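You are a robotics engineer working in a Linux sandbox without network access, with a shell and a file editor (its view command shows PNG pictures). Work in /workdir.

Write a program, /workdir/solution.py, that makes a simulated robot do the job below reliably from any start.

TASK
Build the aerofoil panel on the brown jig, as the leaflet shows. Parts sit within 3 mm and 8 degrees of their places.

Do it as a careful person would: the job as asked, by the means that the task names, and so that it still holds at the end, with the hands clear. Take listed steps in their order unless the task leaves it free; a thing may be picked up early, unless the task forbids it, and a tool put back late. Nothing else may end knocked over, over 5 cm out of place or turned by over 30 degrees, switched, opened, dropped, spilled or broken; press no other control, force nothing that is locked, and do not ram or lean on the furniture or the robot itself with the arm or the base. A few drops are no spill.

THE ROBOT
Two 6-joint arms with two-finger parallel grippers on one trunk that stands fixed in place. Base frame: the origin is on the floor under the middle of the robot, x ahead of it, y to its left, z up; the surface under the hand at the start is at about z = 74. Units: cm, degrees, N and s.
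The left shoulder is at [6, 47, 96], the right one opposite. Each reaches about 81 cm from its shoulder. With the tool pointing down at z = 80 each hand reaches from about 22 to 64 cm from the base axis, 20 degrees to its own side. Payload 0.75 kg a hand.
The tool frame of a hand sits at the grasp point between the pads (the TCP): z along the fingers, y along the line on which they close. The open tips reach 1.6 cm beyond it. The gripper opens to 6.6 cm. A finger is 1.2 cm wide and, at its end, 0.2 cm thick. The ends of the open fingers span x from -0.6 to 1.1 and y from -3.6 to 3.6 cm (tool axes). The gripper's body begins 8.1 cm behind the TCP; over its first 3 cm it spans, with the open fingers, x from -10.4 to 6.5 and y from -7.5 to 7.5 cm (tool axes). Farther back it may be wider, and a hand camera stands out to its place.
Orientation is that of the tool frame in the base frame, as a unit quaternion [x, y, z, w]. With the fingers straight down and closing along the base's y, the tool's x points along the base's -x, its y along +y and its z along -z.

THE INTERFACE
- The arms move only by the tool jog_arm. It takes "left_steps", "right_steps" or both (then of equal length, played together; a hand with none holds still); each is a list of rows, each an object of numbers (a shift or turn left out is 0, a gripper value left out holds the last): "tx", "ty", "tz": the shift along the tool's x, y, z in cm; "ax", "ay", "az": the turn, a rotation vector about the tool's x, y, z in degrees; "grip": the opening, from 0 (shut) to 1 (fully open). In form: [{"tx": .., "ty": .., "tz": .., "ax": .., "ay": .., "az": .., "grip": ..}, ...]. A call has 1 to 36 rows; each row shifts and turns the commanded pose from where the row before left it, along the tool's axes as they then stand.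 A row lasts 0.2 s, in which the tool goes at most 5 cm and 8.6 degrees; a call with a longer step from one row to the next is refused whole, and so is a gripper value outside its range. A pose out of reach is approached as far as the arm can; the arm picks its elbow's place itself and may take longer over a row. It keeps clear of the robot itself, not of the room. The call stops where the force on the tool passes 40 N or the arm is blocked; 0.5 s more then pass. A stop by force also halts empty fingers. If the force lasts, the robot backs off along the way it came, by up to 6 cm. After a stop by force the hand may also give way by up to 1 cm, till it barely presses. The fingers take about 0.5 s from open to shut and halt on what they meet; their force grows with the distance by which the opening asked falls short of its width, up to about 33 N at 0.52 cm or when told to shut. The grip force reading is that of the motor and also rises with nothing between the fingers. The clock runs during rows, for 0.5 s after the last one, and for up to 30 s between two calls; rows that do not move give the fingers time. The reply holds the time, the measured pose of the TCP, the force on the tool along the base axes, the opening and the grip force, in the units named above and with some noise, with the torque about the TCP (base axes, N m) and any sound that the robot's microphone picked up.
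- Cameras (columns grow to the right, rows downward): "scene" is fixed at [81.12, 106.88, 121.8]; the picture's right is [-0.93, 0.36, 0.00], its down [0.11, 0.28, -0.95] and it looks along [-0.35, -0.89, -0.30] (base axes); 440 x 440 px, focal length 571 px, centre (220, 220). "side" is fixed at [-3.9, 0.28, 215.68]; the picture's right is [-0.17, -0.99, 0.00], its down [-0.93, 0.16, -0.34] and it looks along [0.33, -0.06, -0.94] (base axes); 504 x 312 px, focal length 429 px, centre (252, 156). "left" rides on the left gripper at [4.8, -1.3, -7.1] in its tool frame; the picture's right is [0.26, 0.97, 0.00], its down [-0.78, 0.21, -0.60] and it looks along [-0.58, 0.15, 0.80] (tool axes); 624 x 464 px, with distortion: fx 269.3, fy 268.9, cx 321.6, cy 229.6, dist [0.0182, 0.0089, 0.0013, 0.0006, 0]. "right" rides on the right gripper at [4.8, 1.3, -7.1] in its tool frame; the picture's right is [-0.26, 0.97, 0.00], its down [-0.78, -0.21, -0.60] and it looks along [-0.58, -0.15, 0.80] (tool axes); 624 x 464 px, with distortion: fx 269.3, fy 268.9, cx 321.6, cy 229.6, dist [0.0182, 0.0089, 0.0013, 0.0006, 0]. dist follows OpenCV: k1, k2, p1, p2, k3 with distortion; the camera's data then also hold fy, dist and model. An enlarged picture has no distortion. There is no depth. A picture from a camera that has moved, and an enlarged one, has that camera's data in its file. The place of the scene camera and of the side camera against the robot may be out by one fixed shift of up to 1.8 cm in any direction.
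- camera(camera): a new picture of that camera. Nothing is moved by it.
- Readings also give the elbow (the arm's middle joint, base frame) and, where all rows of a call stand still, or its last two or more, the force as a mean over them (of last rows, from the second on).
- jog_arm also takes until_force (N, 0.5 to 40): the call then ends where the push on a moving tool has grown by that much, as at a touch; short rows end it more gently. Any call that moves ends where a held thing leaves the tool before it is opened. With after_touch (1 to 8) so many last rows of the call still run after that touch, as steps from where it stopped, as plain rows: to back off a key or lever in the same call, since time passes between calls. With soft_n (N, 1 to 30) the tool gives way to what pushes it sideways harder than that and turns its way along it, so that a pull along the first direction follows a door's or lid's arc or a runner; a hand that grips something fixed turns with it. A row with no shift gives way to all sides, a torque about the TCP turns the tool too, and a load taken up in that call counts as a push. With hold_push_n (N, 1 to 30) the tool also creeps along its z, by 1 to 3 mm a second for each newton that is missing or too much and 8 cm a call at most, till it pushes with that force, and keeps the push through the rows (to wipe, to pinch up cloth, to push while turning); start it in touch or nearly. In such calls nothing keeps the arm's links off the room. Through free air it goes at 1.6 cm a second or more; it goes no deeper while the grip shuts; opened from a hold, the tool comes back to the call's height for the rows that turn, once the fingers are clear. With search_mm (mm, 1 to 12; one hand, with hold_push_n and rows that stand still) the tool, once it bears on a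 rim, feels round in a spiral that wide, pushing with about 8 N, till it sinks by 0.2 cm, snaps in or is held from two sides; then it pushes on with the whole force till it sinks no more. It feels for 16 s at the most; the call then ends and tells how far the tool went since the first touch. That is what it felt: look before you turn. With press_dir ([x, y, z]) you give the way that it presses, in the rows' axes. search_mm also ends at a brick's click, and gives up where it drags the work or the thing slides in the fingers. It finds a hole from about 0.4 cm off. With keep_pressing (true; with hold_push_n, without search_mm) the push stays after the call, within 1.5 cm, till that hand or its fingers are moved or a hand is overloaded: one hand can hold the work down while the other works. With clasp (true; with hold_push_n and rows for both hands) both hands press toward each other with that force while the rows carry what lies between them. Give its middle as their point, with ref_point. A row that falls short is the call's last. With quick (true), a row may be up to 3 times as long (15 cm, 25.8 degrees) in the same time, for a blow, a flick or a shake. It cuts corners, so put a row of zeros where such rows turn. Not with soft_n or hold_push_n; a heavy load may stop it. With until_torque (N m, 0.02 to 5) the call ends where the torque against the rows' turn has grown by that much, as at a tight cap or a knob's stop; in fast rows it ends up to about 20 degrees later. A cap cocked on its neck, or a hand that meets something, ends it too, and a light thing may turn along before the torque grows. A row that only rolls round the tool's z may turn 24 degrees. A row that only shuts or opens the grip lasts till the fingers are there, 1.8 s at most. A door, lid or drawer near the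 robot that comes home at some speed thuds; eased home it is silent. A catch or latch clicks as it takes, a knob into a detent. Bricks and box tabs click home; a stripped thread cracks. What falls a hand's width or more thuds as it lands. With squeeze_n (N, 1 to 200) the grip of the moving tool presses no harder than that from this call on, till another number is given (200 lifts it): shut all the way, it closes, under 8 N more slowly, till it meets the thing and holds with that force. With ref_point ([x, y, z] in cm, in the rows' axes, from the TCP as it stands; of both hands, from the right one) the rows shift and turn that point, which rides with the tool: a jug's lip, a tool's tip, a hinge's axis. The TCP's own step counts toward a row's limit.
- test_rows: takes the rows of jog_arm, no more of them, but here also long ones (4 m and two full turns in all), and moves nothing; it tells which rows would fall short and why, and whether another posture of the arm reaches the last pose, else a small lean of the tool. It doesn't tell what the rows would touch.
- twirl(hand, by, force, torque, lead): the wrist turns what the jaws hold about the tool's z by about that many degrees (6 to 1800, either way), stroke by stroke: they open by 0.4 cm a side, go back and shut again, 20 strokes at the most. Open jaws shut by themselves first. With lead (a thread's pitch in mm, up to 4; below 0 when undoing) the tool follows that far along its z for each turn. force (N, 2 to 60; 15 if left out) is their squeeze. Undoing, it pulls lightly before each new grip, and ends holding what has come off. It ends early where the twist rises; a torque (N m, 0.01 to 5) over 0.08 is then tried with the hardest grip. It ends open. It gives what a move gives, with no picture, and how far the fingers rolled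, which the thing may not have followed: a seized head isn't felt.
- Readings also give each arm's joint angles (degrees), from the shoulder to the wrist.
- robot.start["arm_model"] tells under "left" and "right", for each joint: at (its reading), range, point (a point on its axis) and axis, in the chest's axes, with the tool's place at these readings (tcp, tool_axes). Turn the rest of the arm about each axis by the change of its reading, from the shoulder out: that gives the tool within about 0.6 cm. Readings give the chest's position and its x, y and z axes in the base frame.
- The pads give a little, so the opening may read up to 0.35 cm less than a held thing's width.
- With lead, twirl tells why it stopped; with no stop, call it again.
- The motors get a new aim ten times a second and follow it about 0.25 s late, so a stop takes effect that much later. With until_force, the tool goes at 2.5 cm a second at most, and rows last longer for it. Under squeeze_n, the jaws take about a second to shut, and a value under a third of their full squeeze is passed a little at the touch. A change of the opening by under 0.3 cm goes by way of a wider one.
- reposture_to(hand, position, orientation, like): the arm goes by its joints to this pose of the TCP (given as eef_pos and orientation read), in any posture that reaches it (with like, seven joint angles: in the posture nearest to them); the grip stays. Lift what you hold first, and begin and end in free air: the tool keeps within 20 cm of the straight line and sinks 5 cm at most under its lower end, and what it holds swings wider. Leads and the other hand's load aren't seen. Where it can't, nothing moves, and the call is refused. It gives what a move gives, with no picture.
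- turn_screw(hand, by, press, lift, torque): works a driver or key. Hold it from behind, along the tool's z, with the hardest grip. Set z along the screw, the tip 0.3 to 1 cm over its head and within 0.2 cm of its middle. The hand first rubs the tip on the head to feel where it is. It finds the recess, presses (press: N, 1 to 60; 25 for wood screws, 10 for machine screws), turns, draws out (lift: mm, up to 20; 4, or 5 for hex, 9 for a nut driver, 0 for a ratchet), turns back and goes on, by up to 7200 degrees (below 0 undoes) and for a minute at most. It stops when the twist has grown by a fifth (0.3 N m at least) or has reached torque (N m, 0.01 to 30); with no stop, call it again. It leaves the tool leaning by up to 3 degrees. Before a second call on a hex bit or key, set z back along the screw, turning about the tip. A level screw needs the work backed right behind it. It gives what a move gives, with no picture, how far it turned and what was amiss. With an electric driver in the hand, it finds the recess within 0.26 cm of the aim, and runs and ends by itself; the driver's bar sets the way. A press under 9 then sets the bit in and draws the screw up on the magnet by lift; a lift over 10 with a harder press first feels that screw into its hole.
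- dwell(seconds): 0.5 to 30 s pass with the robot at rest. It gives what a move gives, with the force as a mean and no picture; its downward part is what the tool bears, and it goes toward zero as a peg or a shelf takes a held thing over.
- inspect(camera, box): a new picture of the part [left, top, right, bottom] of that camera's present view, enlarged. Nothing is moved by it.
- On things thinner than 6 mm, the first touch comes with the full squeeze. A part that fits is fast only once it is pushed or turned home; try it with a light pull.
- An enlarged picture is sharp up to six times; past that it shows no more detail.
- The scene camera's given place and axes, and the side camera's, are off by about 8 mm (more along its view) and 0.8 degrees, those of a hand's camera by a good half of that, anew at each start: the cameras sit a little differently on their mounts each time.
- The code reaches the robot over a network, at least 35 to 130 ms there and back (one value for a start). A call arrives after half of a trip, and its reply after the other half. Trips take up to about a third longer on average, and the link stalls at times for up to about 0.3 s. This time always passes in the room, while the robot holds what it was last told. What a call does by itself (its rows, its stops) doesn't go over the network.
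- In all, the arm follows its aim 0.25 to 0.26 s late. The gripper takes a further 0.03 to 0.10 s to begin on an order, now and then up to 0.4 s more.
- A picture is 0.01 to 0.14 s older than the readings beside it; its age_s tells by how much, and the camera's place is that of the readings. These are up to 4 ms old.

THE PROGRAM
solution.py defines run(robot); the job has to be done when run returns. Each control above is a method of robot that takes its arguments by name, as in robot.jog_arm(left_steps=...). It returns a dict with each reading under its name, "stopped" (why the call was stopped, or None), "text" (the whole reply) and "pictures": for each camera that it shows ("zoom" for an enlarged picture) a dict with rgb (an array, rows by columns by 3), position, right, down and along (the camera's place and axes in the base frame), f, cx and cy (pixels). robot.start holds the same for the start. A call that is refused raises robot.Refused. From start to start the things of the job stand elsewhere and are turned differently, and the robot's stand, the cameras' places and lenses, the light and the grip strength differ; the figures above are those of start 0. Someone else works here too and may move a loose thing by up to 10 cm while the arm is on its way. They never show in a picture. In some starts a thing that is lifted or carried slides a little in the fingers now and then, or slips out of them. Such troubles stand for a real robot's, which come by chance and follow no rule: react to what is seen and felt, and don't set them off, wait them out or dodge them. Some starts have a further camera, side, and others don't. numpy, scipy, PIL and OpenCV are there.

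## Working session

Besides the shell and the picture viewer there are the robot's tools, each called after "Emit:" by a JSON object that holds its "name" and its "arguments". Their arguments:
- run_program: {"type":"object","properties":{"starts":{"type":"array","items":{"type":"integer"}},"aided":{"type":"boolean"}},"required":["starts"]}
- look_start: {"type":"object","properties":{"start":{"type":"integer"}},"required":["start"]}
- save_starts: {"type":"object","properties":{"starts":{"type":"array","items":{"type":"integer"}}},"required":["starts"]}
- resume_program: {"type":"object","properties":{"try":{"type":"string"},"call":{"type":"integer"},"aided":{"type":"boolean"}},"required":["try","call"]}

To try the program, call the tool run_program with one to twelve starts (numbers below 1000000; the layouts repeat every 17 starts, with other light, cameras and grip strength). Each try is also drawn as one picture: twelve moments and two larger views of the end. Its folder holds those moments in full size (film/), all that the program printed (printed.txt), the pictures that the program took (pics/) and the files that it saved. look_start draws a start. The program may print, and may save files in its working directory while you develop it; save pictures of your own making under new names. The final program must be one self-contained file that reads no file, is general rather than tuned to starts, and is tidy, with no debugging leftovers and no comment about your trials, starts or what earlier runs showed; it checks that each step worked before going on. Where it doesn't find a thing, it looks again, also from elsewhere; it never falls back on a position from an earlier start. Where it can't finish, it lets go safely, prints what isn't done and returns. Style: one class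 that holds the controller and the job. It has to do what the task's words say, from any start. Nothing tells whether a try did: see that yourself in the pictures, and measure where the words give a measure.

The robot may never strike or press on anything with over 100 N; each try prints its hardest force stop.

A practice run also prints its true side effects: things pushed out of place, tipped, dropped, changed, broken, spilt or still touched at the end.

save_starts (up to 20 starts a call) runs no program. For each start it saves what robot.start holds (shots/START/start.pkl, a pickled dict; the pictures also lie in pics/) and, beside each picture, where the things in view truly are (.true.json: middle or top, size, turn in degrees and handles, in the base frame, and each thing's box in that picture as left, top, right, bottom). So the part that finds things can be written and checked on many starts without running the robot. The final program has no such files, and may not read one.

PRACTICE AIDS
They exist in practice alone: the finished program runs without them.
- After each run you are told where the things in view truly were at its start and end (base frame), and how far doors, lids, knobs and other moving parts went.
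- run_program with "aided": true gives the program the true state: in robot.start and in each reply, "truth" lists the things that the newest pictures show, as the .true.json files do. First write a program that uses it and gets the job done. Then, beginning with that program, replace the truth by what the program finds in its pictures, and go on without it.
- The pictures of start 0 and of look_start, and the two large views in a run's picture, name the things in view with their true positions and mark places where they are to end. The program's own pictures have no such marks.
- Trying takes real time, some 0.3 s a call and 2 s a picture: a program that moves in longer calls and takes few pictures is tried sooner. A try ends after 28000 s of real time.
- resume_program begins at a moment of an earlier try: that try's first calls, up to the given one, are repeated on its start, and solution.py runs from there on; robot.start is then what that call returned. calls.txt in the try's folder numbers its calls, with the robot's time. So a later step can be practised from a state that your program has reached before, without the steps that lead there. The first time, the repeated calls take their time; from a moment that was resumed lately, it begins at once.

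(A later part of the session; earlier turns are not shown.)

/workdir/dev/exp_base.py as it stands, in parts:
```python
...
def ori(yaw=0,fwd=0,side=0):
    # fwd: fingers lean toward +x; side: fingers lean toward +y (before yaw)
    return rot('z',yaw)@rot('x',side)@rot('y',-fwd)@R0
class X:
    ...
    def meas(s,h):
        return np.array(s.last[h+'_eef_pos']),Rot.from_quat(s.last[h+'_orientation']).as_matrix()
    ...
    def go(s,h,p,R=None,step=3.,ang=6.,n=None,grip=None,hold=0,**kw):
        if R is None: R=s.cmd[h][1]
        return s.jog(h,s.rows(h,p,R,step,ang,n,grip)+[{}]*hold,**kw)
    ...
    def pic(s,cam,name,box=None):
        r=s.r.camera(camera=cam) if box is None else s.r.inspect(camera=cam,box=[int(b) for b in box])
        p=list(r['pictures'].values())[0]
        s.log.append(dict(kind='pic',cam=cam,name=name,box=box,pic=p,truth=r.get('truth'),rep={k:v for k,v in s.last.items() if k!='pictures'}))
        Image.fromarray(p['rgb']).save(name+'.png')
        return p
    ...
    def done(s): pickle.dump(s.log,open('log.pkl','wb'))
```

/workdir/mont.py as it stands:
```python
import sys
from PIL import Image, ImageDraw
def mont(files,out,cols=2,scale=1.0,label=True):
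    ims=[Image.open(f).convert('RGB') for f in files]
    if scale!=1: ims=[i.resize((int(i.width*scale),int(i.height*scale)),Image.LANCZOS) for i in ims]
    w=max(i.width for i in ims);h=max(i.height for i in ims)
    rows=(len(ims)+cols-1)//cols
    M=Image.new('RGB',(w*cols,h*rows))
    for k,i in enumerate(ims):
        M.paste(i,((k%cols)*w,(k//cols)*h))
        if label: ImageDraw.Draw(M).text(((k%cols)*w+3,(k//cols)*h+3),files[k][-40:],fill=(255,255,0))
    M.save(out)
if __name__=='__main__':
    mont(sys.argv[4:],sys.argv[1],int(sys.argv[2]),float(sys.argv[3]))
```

View /workdir/tmp/m.png

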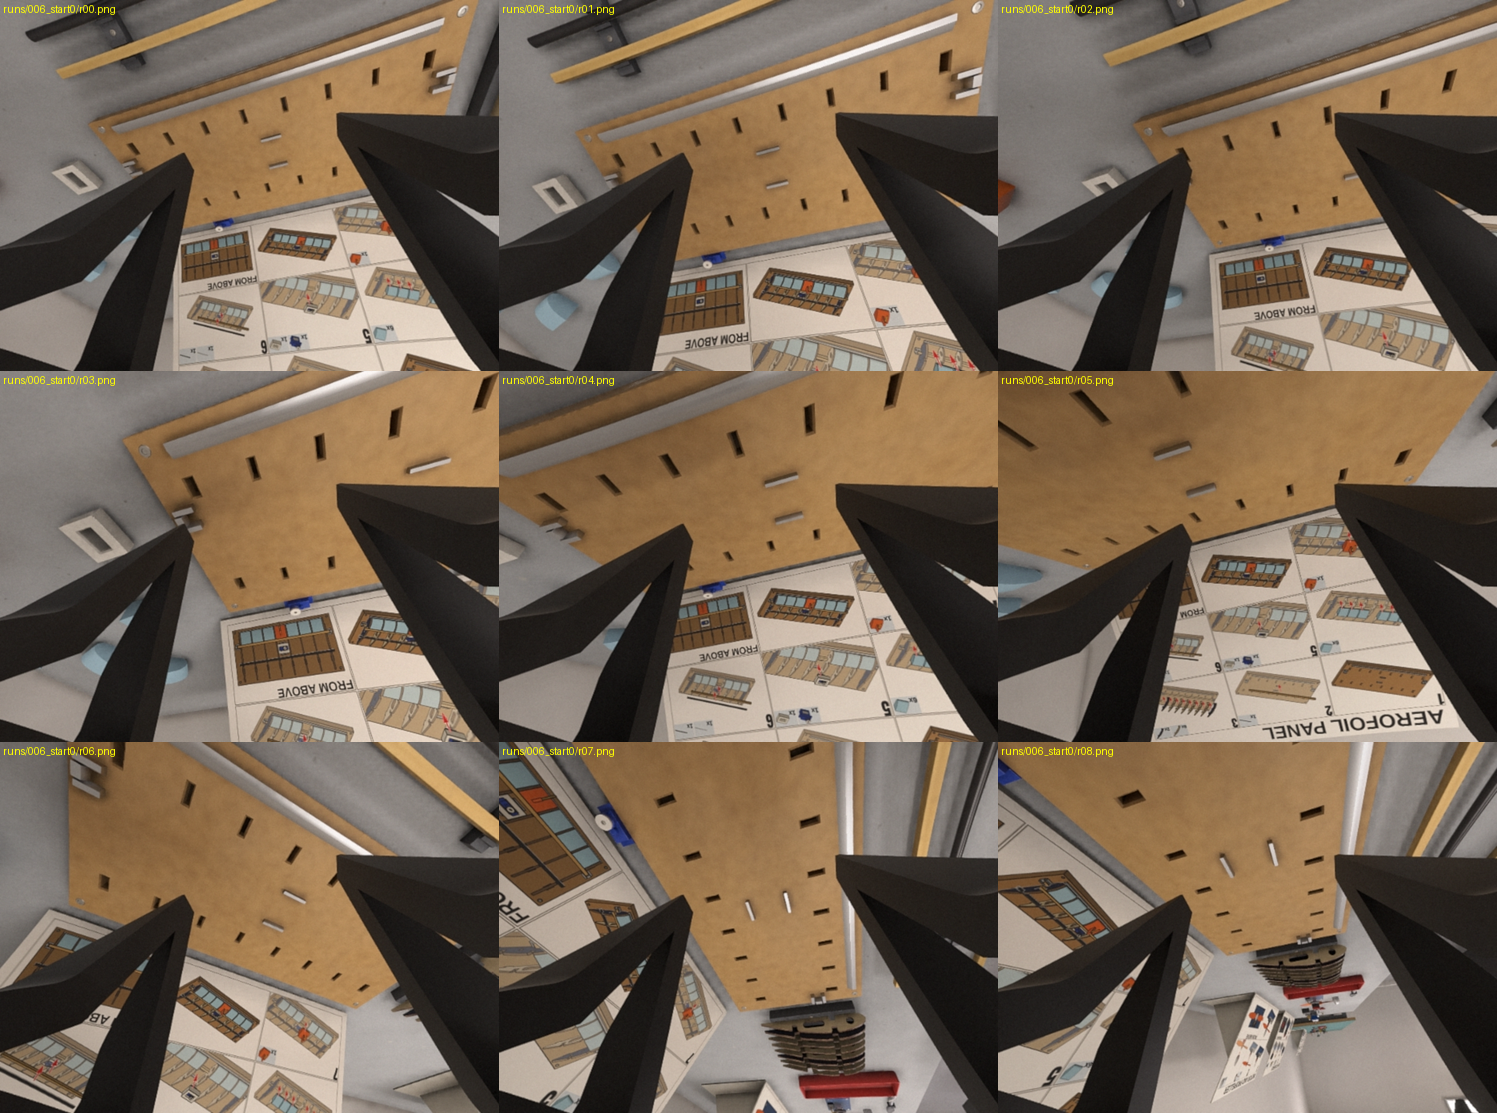

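View /workdir/tmp/m2.png

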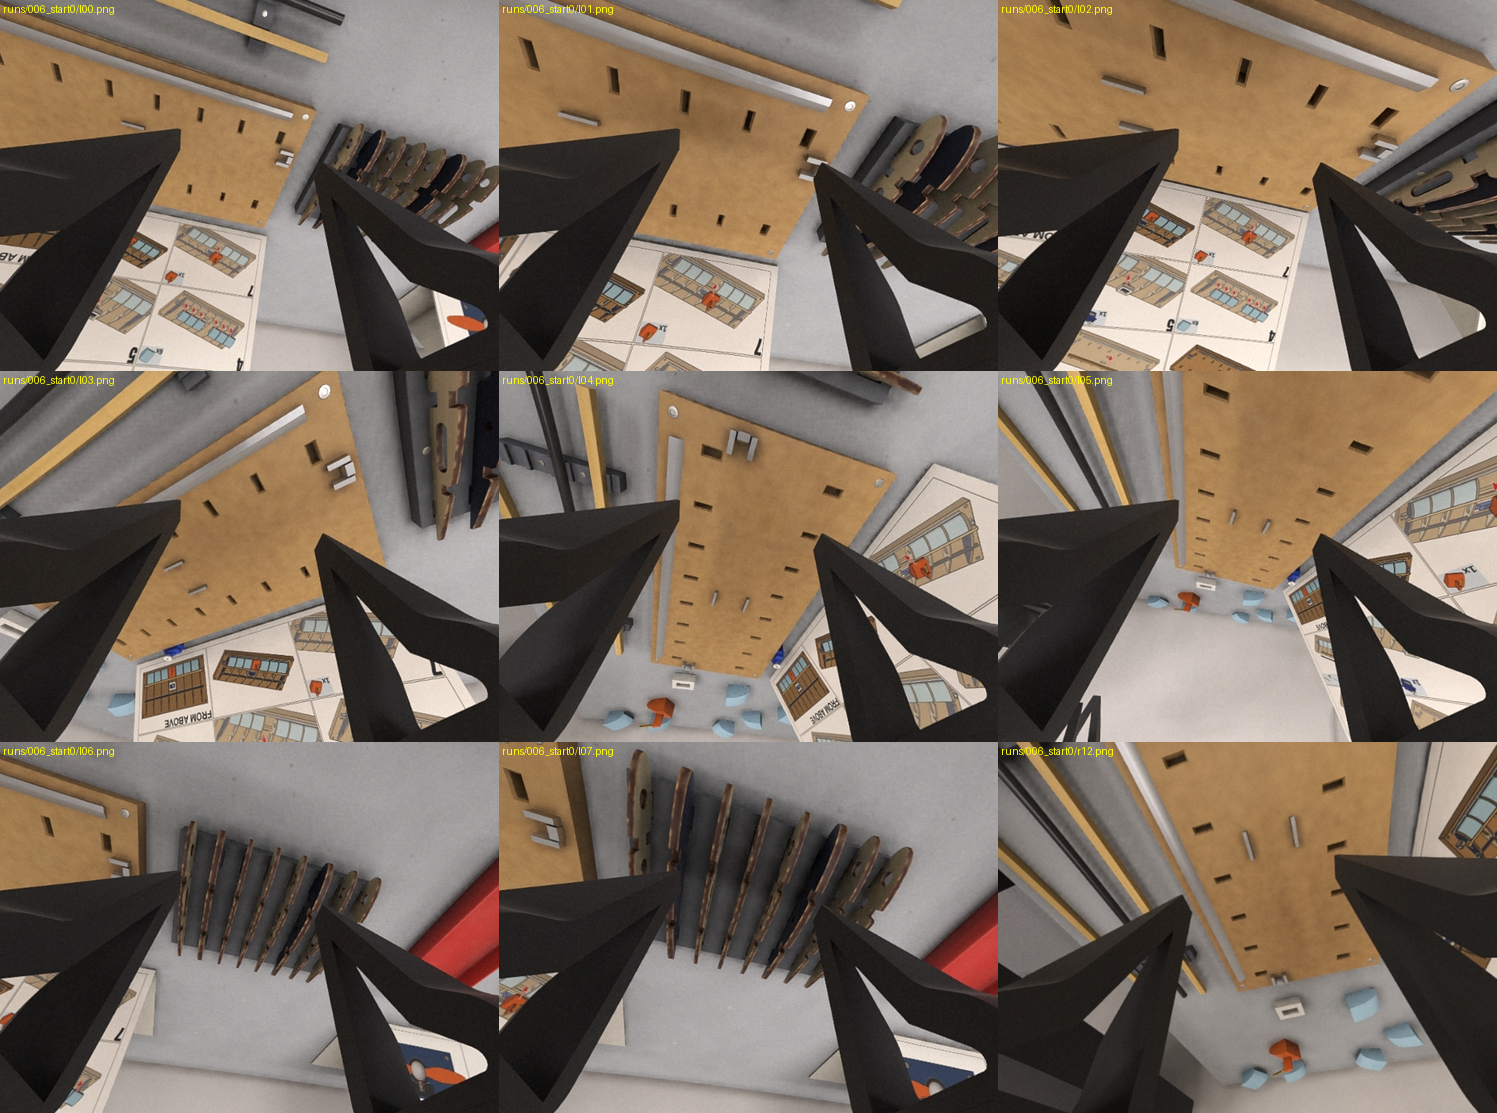

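```bash
cd /workdir; cat >> dev/exp_base.py <<'EOF'
    def zoom(s,h,name,P,half):
        p,R=s.meas(h); sg=1 if h=='right' else -1
        c=p+R@np.array([4.8,1.3*sg,-7.07]); al=R@np.array([-0.577,-0.153*sg,0.802]); ri=R@np.array([-0.256*sg,0.967,0]); dn=np.cross(al,ri)
        d=np.array(P)-c; u=321.6+269.3*d@ri/(d@al); v=229.6+269.3*d@dn/(d@al)
        u=np.clip(u,half,624-half); v=np.clip(v,half*.74,464-half*.74)
        return s.pic(h,name,[u-half,v-half*.74,u+half,v+half*.74])
EOF
cat > dev/e2.py <<'EOF'
def run(robot):
    x=X(robot); t0=time.time()
    x.go('right',[35,-30,98],ori())
    x.go('left',[44,4,88],ori())
    x.go('left',[46,6,80],ori(0,-15),hold=2); x.pic('left','a0'); x.zoom('left','a1',[43,8,76],80); x.zoom('left','a2',[42,3.5,76],60)
    x.go('left',[46,10,84],ori(45,0),hold=2)
    x.go('left',[48,12,81],ori(90,0),hold=2); x.pic('left','b0'); x.zoom('left','b1',[48,16,76.3],200)
    x.go('left',[48,10,82],ori(90,25),hold=2); x.pic('left','c0'); x.zoom('left','c1',[44,16,76.3],100); x.zoom('left','c2',[52,16,76.3],100)
    x.go('left',[44,10,90],ori(0,0),hold=2)
    x.go('left',[30,25,100],ori())
    x.go('right',[44,-26,88],ori(0,0),hold=2); x.pic('right','d0')
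    x.go('right',[46,-32,81],ori(0,-10),hold=2); x.pic('right','d1'); x.zoom('right','d2',[46,-32,75],90)
    x.go('right',[40,-42,84],ori(0,0),hold=2); x.pic('right','e0'); x.zoom('right','e1',[41,-46,76],110)
    x.go('right',[44,-40,84],ori(-60,10),hold=2); x.pic('right','f0'); x.zoom('right','f1',[41,-46,76],110)
    x.go('right',[52,-34,82],ori(0,10),hold=2); x.pic('right','g0'); x.zoom('right','g1',[57.2,-36.3,75.3],80)
    x.go('right',[56,-22,88],ori(0,0),hold=2); x.pic('right','h0'); x.zoom('right','h1',[60,-19,76],60)
    x.go('right',[32,-20,90],ori(0,0),hold=2);
    x.go('right',[32,-18,82],ori(45,0),hold=2); x.pic('right','i0'); x.zoom('right','i1',[32,-18,75.5],140)
    x.done()
EOF
cat dev/exp_base.py dev/e2.py > solution.py
```

```text
(no output)
```

Emit:
{"name": "run_program", "arguments": {"starts": [0], "aided": true}}

```text
start 0: the program ran to its end; ended at 45 s after 37 calls; force stops 0; side effects: none; picture: runs/007_start0/film.png
truly, at the start (base frame, cm): plywood rib middle [48.0, 34.1, 76.3], turned -90.0 degrees; plywood rib middle [48.0, 31.5, 76.3], turned -90.0 degrees; end rib middle [48.0, 28.9, 76.3], turned -90.0 degrees; plywood rib middle [48.0, 26.3, 76.3], turned -90.0 degrees; plywood rib middle [48.0, 23.7, 76.3], turned -90.0 degrees; plywood rib middle [48.0, 21.1, 76.3], turned -90.0 degrees; end rib middle [48.0, 18.5, 76.3], turned -90.0 degrees; plywood rib middle [48.0, 15.9, 76.3], turned -90.0 degrees; spruce spar middle [26.0, -8.5, 74.4], turned -88.0 degrees; spruce spar middle [35.1, -8.0, 75.6], turned -90.0 degrees; carbon tube middle [32.2, -8.0, 75.6], turned -90.0 degrees; foam nose block middle [58.3, -56.4, 75.3], turned -106.0 degrees; foam nose block middle [71.0, -41.4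, 75.3], turned 154.0 degrees; foam nose block middle [33.4, -57.6, 75.3], turned 123.0 degrees; foam nose block middle [57.2, -36.3, 75.3], turned 99.0 degrees; foam nose block middle [42.7, -57.1, 75.3], turned 92.0 degrees
truly, at the end (base frame, cm): plywood rib middle [48.0, 34.1, 76.3], turned -90.0 degrees; plywood rib middle [48.0, 31.5, 76.3], turned -90.0 degrees; end rib middle [48.0, 28.9, 76.3], turned -90.0 degrees; plywood rib middle [48.0, 26.3, 76.3], turned -90.0 degrees; plywood rib middle [48.0, 23.7, 76.3], turned -90.0 degrees; plywood rib middle [48.0, 21.1, 76.3], turned -90.0 degrees; end rib middle [48.0, 18.5, 76.3], turned -90.0 degrees; plywood rib middle [48.0, 15.9, 76.3], turned -90.0 degrees; spruce spar middle [26.0, -8.5, 74.4], turned -88.0 degrees; spruce spar middle [35.1, -8.0, 75.6], turned -90.0 degrees; carbon tube middle [32.2, -8.0, 75.6], turned -90.0 degrees; foam nose block middle [58.3, -56.4, 75.3], turned -106.0 degrees; foam nose block middle [71.0, -41.4, 75.3], turned 154.0 degrees; foam nose block middle [33.4, -57.6, 75.3], turned 123.0 degrees; foam nose block middle [57.2, -36.3, 75.3], turned 99.0 degrees; foam nose block middle [42.7, -57.1, 75.3], turned 92.0 degrees
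!! None ['left hand out of reach, approached as far as the arm can: row 3 (row 3: joint 2 at its end (1 is at the shoulder); short by 1.5 cm and 3.0 degrees)']
!! None ['left hand out of reach, approached as far as the arm can: row 5 (row 5: joint 2 at its end (1 is at the shoulder); short by 0.4 cm and 3.0 degrees)']
```

```bash
cd /workdir; R=runs/007_start0; python3 mont.py tmp/m.png 2 1 $R/a1.png $R/a2.png $R/b1.png $R/c0.png $R/c1.png $R/c2.png;  python3 mont.py tmp/m2.png 2 1 $R/d2.png $R/e1.png $R/f1.png $R/g1.png $R/h1.png $R/i1.png
```

```text
(no output)
```

View /workdir/tmp/m.png

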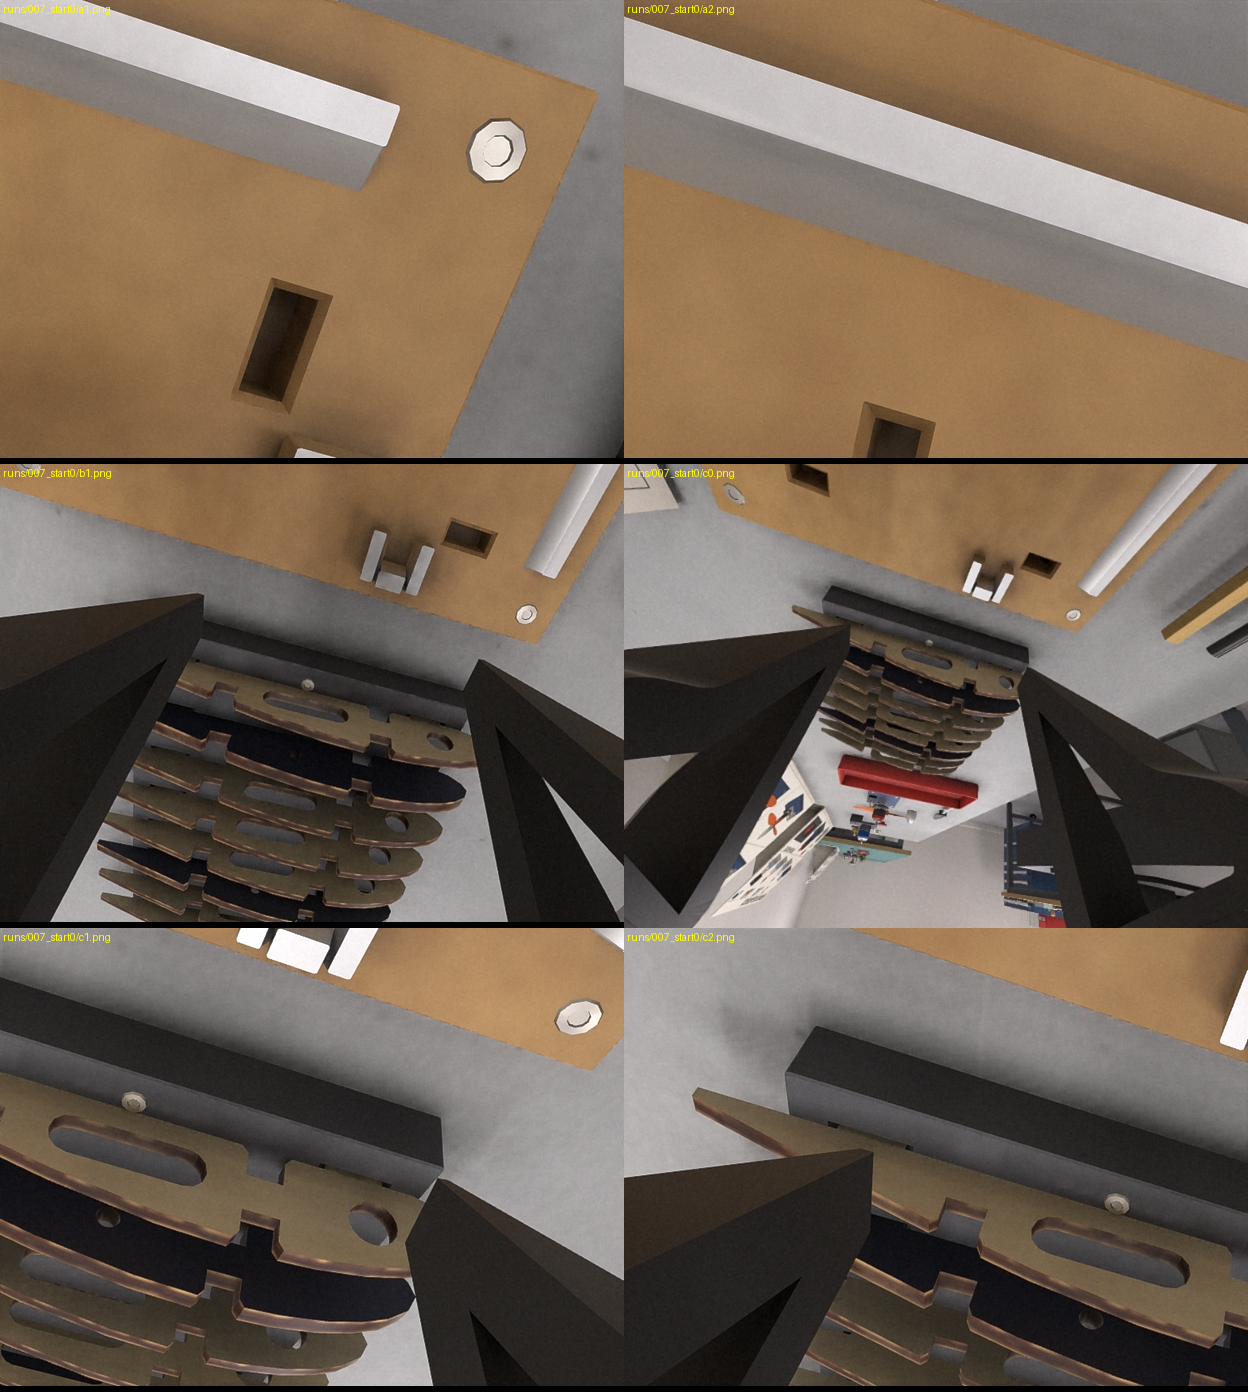

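View /workdir/tmp/m2.png

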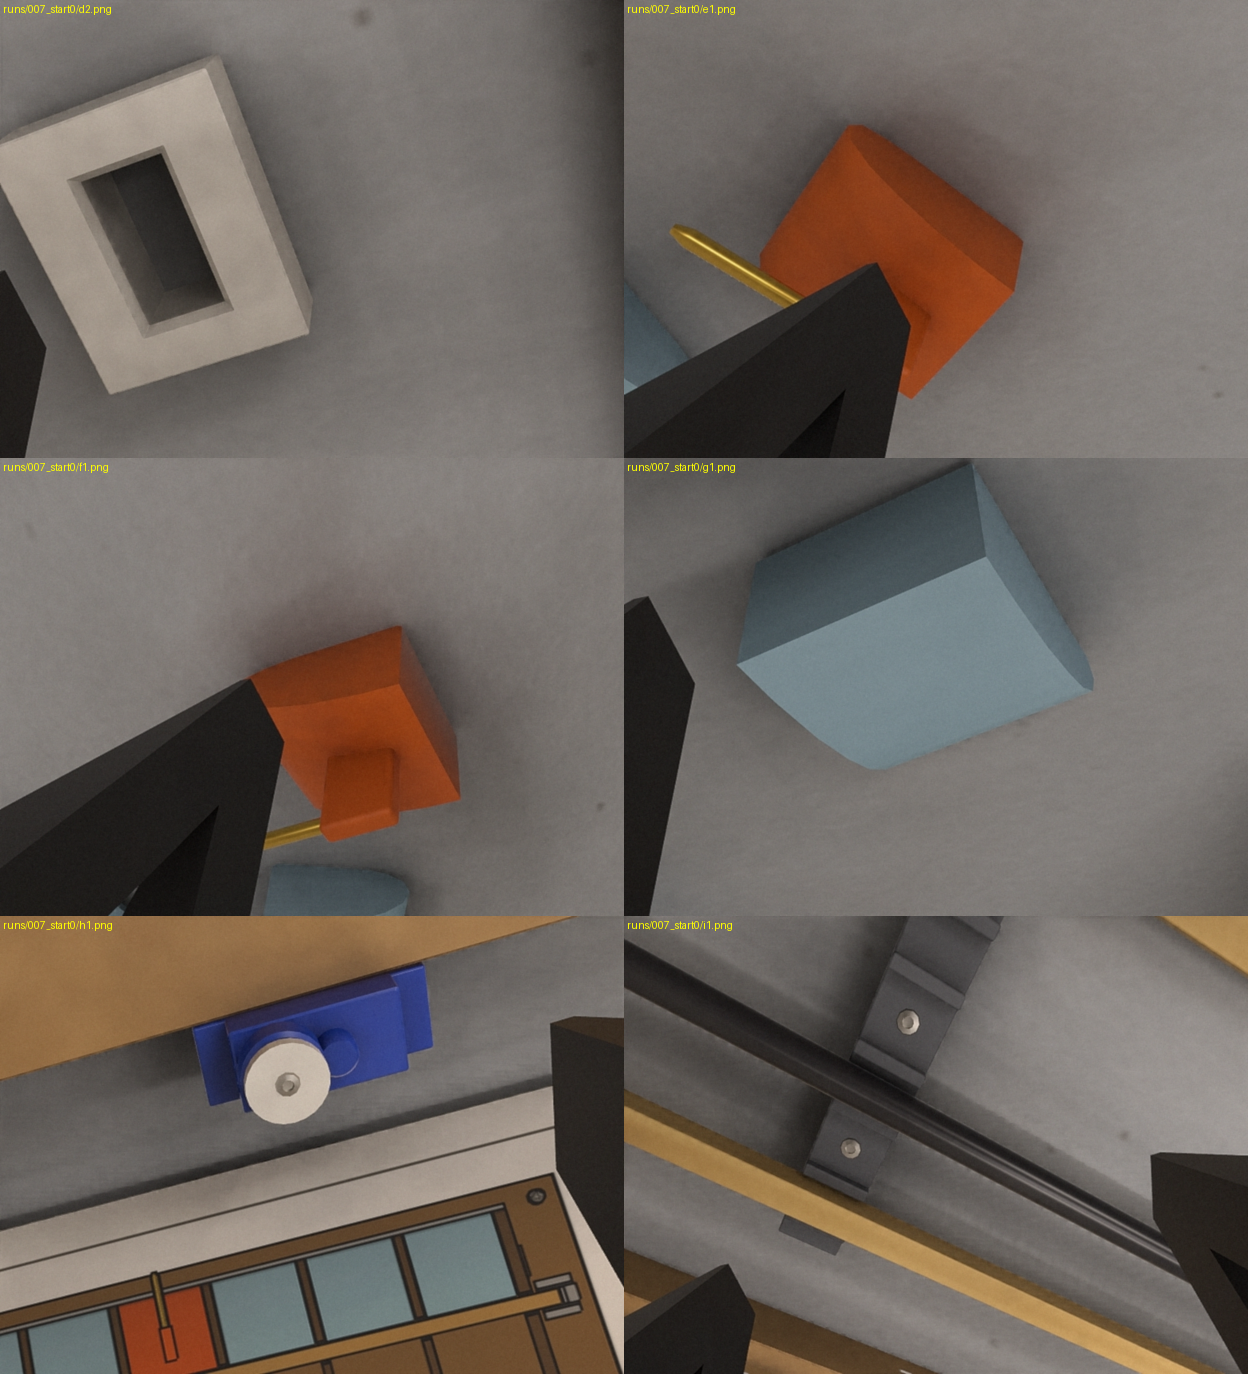

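```bash
cd /workdir; cat > dev/off.py <<'EOF'
import numpy as np, pickle, cv2
from scipy.spatial.transform import Rotation as Rot
from scipy.optimize import least_squares
from PIL import Image
np.set_printoptions(precision=3,suppress=True,linewidth=200)
def T_of(R,p):
    T=np.eye(4);T[:3,:3]=R;T[:3,3]=p;return T
def inv(T): return T_of(T[:3,:3].T,-T[:3,:3].T@T[:3,3])
def exp6(x): return T_of(Rot.from_rotvec(x[3:]).as_matrix(),x[:3])
def log6(T): return np.r_[T[:3,3],Rot.from_matrix(T[:3,:3]).as_rotvec()]
def app(T,P): return np.asarray(P)@T[:3,:3].T+T[:3,3]
def camT(p): return T_of(Rot.from_matrix(np.c_[p['right'],p['down'],p['along']]).as_matrix(),p['position'])
def proj(p,Pc):
    x=Pc[...,0]/Pc[...,2];y=Pc[...,1]/Pc[...,2]
    if 'dist' in p:
        k1,k2,p1,p2,k3=p['dist'];r=x*x+y*y;s=1+r*(k1+r*(k2+r*k3))
        x,y=x*s+2*p1*x*y+p2*(r+2*x*x),y*s+p1*(r+2*y*y)+2*p2*x*y
    return np.stack([p['f']*x+p['cx'],p.get('fy',p['f'])*y+p['cy']],-1)
def rays(p,uv):
    uv=np.asarray(uv,float).reshape(-1,1,2)
    K=np.array([[p['f'],0,p['cx']],[0,p.get('fy',p['f']),p['cy']],[0,0,1]])
    xy=cv2.undistortPoints(uv,K,np.array(p.get('dist',np.zeros(5)),float))[:,0]
    return np.c_[xy,np.ones(len(xy))]
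def onz(p,T,uv,z):
    d=rays(p,uv)@T[:3,:3].T
    return T[:3,3]+d*((z-T[2,3])/d[:,2])[:,None]
def pics(run): return [e for e in pickle.load(open(f'/workdir/runs/{run}/log.pkl','rb')) if e['kind']=='pic']
EOF
cat > dev/a1.py <<'EOF'
from off import *
E=pics('006_start0')
def slots(p):
    im=cv2.GaussianBlur(p['rgb'],(0,0),0.7).astype(float); r,g,b=im[...,0],im[...,1],im[...,2]
    brown=((r-b)>0.42*r)&(r>90)&(g>0.6*r)
    n,lab,st,ce=cv2.connectedComponentsWithStats((~brown).astype(np.uint8),connectivity=4)
    out=[]
    for i in range(1,n):
        if 12<st[i,4]<1500:
            m=lab==i
            if r[m].mean()<85 and (r-b)[m].mean()>15: out.append(ce[i])
    return np.array(out)
for e in E:
    p=e['pic'];s=slots(p)
    if len(s)==0: continue
    P=onz(p,camT(p),s,75.5)
    P=P[(P[:,0]<58)&(P[:,0]>38)]
    P=P[np.lexsort((P[:,1],P[:,0]>47))]
    print(e['name'],' '.join(f'({a:.1f},{b:.1f})' for a,b,_ in P))
EOF
cd dev; python3 a1.py
```

```text
r00 (43.5,-24.9) (43.4,-20.1) (43.2,-15.4) (43.1,-10.7) (42.9,-6.2) (42.7,-1.6) (42.6,3.0) (42.4,7.6) (53.8,-19.6) (53.6,-15.0) (53.5,-10.4) (53.2,-5.9) (53.1,-1.4)
r01 (43.7,-25.0) (43.6,-20.1) (43.4,-15.4) (43.2,-10.7) (43.1,-6.0) (42.9,-1.3) (42.7,3.4) (42.5,8.2) (54.2,-19.5) (54.0,-14.9) (53.9,-10.2) (53.7,-5.6) (53.5,-1.0)
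r02 (43.3,-19.8) (43.1,-15.2) (43.0,-10.6) (42.9,-6.0) (42.7,-1.4) (53.8,-24.1) (53.6,-19.4) (53.3,-14.9) (53.2,-10.4)
r03 (43.4,-24.5) (43.3,-19.7) (43.1,-15.1) (43.0,-10.5) (42.9,-5.8) (53.8,-24.2) (53.7,-19.5) (53.5,-15.0)
r04 (43.8,-25.3) (43.7,-20.4) (43.6,-15.6) (43.4,-10.9) (43.3,-6.4) (43.1,-1.9) (43.8,2.4) (53.9,-15.3) (53.6,-10.7) (53.4,-6.3)
r05 (43.9,-16.2) (43.7,-11.3) (44.0,-6.6) (54.9,-25.8) (54.7,-20.7) (54.4,-15.9) (54.2,-11.1) (53.9,-6.5) (53.7,-2.1) (53.5,2.3) (53.2,6.6)
r06 (43.5,-25.0) (43.3,-20.3) (43.1,-15.6) (43.0,-10.9) (53.9,-24.6) (53.6,-15.3) (53.4,-10.8) (53.3,-6.2) (53.1,-1.7) (53.0,2.8) (52.8,7.3)
r07 (43.3,-20.5) (43.2,-15.8) (43.0,-11.2) (42.9,-6.5) (42.8,-1.9) (42.7,2.7) (42.6,7.4) (54.0,-20.3) (53.9,-15.6) (53.7,-11.1) (53.6,-6.5) (53.4,-2.0) (53.3,2.5) (53.1,7.1)
r08 (43.3,-10.8) (43.2,-6.1) (43.0,-1.4) (42.7,3.3) (42.7,8.1) (54.1,-15.2) (54.0,-10.6) (53.8,-6.0) (53.7,-1.4) (53.5,3.2) (53.3,8.0)
r09 (43.0,-20.2) (42.9,-15.5) (42.7,-10.8) (53.8,-24.6) (53.6,-19.9) (53.5,-15.3) (53.3,-10.8) (53.2,-6.2) (53.0,-1.6)
r10 (43.8,-19.9) (43.6,-15.2) (43.4,-10.5) (43.2,-5.8) (43.1,-1.1) (42.9,3.5) (42.7,8.3) (54.5,-24.0) (54.0,-10.1) (53.8,-5.5) (53.6,-0.9) (53.4,3.7)
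r11 (43.8,-20.0) (43.7,-15.3) (43.5,-10.6) (43.4,-5.9) (54.5,-24.2) (54.3,-19.4) (54.2,-14.8) (54.0,-10.2) (53.7,-1.0) (53.6,3.5)
r12 (44.1,-25.2) (44.0,-20.3) (43.9,-15.5) (43.7,-10.8) (43.6,-6.1) (43.5,-1.4) (54.8,-24.4) (54.8,-19.6) (54.4,-10.3) (54.3,-5.7)
r13 (43.7,-24.8) (43.6,-20.0) (43.4,-15.3) (43.3,-10.6) (43.1,-5.9) (54.3,-24.2) (54.1,-19.4) (54.0,-14.8) (53.7,-5.6) (53.5,-1.1)
r14 (43.6,-24.9) (43.5,-20.1) (43.3,-15.4) (43.1,-10.7) (43.0,-6.1) (42.8,-1.5) (42.7,3.0) (42.5,7.7) (53.8,-19.6) (53.7,-15.0) (53.5,-10.4) (53.3,-5.9) (53.1,-1.3)
l00 (44.3,-19.4) (43.9,-14.9) (44.1,-10.4) (44.3,-5.8) (44.5,-1.2) (44.6,3.4) (44.8,8.1) (55.3,-1.6) (55.4,3.0) (55.7,7.8)
l01 (43.9,-10.3) (44.1,-5.8) (44.3,-1.2) (44.5,3.4) (44.6,8.1) (55.1,-1.6) (55.3,3.0) (55.5,7.8)
l02 (44.5,-10.4) (44.4,-5.8) (44.6,-1.2) (44.8,3.6) (45.1,8.5) (54.9,-15.5) (55.8,-1.5) (56.2,3.3) (56.5,8.3)
l03 (44.0,-1.5) (44.1,3.2) (44.3,7.9) (54.2,-11.1) (54.5,-6.5) (54.7,-1.8) (54.8,2.8)
l04 (43.2,-5.9) (43.4,-1.3) (43.5,3.3) (43.7,8.0) (53.8,-6.2) (53.9,-1.6) (54.1,3.0) (54.3,7.7)
l05 (43.3,-6.0) (43.4,-1.3) (43.6,3.3) (53.8,-6.4) (54.1,-1.8) (54.3,2.8) (54.8,7.3)
l06 (43.7,3.4) (43.9,8.1)
l07 (43.6,8.2)
```

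```bash
cd /workdir; cat > dev/a2.py <<'EOF'
from off import *
E=pics('006_start0')
def slots(p):
    im=cv2.GaussianBlur(p['rgb'],(0,0),0.7).astype(float); r,g,b=im[...,0],im[...,1],im[...,2]
    brown=((r-b)>0.42*r)&(r>90)&(g>0.6*r)
    n,lab,st,ce=cv2.connectedComponentsWithStats((~brown).astype(np.uint8),connectivity=4)
    out=[]
    for i in range(1,n):
        if 12<st[i,4]<1500:
            m=lab==i
            if r[m].mean()<85 and (r-b)[m].mean()>15: out.append(ce[i])
    return np.array(out)
G=np.array([[48+x,-8+(i-3.5)*4.6,75.5] for x in (-5.2,5.2) for i in range(8)])
res={}
for e in E:
    p=e['pic'];s=slots(p)
    if len(s)<6: continue
    T=camT(p);P=onz(p,T,s,75.5)
    d=np.linalg.norm(P[:,None]-G[None]-[0.6,0,0],axis=2);j=d.argmin(1);ok=d.min(1)<2.3
    f=lambda x:(proj(p,app(inv(T@exp6(x)),G[j[ok]]))-s[ok]).ravel()
    r=least_squares(f,np.zeros(6),loss='soft_l1',f_scale=.5)
    Tt=T@exp6(r.x); res[e['name']]=Tt
    h=e['cam'];Tr=T_of(Rot.from_quat(e['rep'][h+'_orientation']).as_matrix(),e['rep'][h+'_eef_pos'])
    Ttool=Tt@inv(T)@Tr
    print(e['name'],ok.sum(),'rms %.2f'%np.median(abs(r.fun)),'dp',Ttool[:3,3]-Tr[:3,3],'drot base',np.degrees(Rot.from_matrix(Ttool[:3,:3]@Tr[:3,:3].T).as_rotvec()).round(1),'tool',np.degrees(log6(inv(Tr)@Ttool)[3:]).round(1),e['rep'][h+'_joint angles'])
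    if e['name'] in('l04','r01','r07'):
        xs,ys=np.meshgrid(np.arange(59,37,-.03),np.arange(13,-29,-.03),indexing='ij')
        uv=proj(p,app(inv(Tt),np.stack([xs,ys,0*xs+75.5],-1))).astype(np.float32)
        Image.fromarray(cv2.remap(p['rgb'],uv[...,0],uv[...,1],cv2.INTER_CUBIC)).save(f'../tmp/o_{e["name"]}.png')
pickle.dump(res,open('../tmp/p006.pkl','wb'))
EOF
cd dev; python3 a2.py
```

```text
r00 13 rms 0.24 dp [-0.44   0.336 -0.24 ] drot base [ 0.7 -1.1 -1.7] tool [-0.7 -1.1  1.7] [48.5, 35.2, 0.0, 64.2, -0.1, 80.9, 48.3]
r01 13 rms 0.25 dp [-0.529  0.27  -0.602] drot base [-0.  -1.  -2.2] tool [-0.6 -1.   2.1] [42.3, 57.8, 0.0, 27.4, 10.1, 105.9, 44.0]
r02 9 rms 0.12 dp [-0.587  0.165 -0.219] drot base [ 0.9 -1.3 -1.4] tool [-0.9 -1.3  1.4] [42.1, 27.4, 0.0, 87.3, 0.1, 66.2, 42.2]
r03 8 rms 0.17 dp [-0.598  0.08  -0.354] drot base [ 1.  -1.5 -1.3] tool [-1.  -1.5  1.3] [35.6, 30.4, 0.0, 88.1, 0.1, 61.1, 35.7]
r04 10 rms 0.81 dp [-0.728  0.055  0.237] drot base [ 3.4 -0.1 -0.2] tool [-3.2 -0.1  1. ] [48.2, 36.2, 0.0, 80.1, -13.6, 54.8, 55.2]
r05 11 rms 0.46 dp [-1.132  0.559  0.154] drot base [ 2.2 -1.  -0.1] tool [-1.9 -1.   1.2] [54.9, 43.5, 0.0, 70.5, -31.3, 52.5, 71.4]
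r06 11 rms 0.36 dp [-0.523  0.481 -0.266] drot base [ 1.  -1.2 -1.3] tool [ 0.1 -1.6  1.3] [41.1, 35.6, 0.0, 73.4, 0.1, 72.5, -3.6]
r07 14 rms 0.37 dp [-0.856  0.742 -0.503] drot base [ 1.1 -1.8 -1.4] tool [ 1.8 -1.1  1.4] [36.7, 38.1, 0.0, 67.0, 0.2, 75.0, -53.6]
r08 11 rms 0.26 dp [-0.899  0.643 -0.391] drot base [ 0.3 -1.2 -1.9] tool [ 1.8 -0.4  1.2] [30.7, 35.4, 0.0, 81.8, 26.5, 53.6, -73.4]
r09 9 rms 0.31 dp [-0.413  0.326 -0.491] drot base [ 1.3 -1.2 -1.2] tool [-0.1 -1.8  1.2] [34.5, 35.6, 0.0, 71.6, 0.0, 73.0, -10.5]
r10 12 rms 0.30 dp [-0.557  0.163 -0.352] drot base [-0.  -0.5 -2.2] tool [-0.  -1.4  1.8] [38.5, 34.2, 0.0, 79.7, 24.2, 53.6, 26.5]
r11 10 rms 0.53 dp [-1.034 -0.041 -0.263] drot base [ 0.9 -1.6 -1.4] tool [-1.7 -0.5  1.4] [45.3, 43.4, 0.0, 57.4, 0.2, 79.3, 90.5]
r12 10 rms 0.44 dp [-1.414  0.101 -0.501] drot base [ 0.2 -1.7 -1.8] tool [-1.7  0.2  1.8] [43.2, 52.7, 0.0, 40.0, 0.1, 87.7, 132.5]
r13 10 rms 0.41 dp [-0.812  0.028 -0.344] drot base [ 0.6 -1.3 -1.7] tool [-1.3 -0.5  1.7] [44.0, 40.0, 0.0, 58.1, 0.1, 82.8, 89.7]
r14 13 rms 0.27 dp [-0.466  0.34  -0.224] drot base [ 0.7 -1.  -1.7] tool [-0.8 -1.   1.7] [48.6, 36.7, 0.0, 63.8, -0.1, 80.6, 49.5]
l00 10 rms 0.33 dp [-1.24   0.513 -0.166] drot base [-1.7  1.8  1.6] tool [ 1.7  1.8 -1.6] [51.4, 42.8, 0.0, 51.0, 0.4, 86.4, 51.3]
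l01 8 rms 0.20 dp [-1.365  0.175 -0.11 ] drot base [-0.8  1.7  2. ] tool [ 0.8  1.7 -2. ] [48.8, 53.8, 0.0, 45.7, 0.3, 80.8, 48.7]
l02 7 rms 0.51 dp [-1.405  0.3   -0.243] drot base [-1.9  2.5  1.3] tool [ 1.2  2.6 -2. ] [57.6, 51.4, 0.0, 56.1, -23.5, 61.9, 66.9]
l03 7 rms 0.15 dp [-1.115  0.419 -0.264] drot base [-0.8  0.9  1.8] tool [ 1.3  0.  -1.8] [48.9, 53.4, 0.0, 42.8, 0.4, 84.1, 3.5]
l04 8 rms 0.10 dp [-0.933  0.271 -0.439] drot base [-0.8 -0.1  1.9] tool [-0.1 -0.9 -1.9] [43.2, 53.5, 0.0, 40.7, 0.4, 86.9, -46.6]
l05 7 rms 0.37 dp [-0.975  0.509 -0.468] drot base [-1.6 -0.   2.8] tool [-1.2 -1.7 -2.5] [39.7, 45.9, 0.0, 59.1, 22.0, 61.6, -58.5]
```

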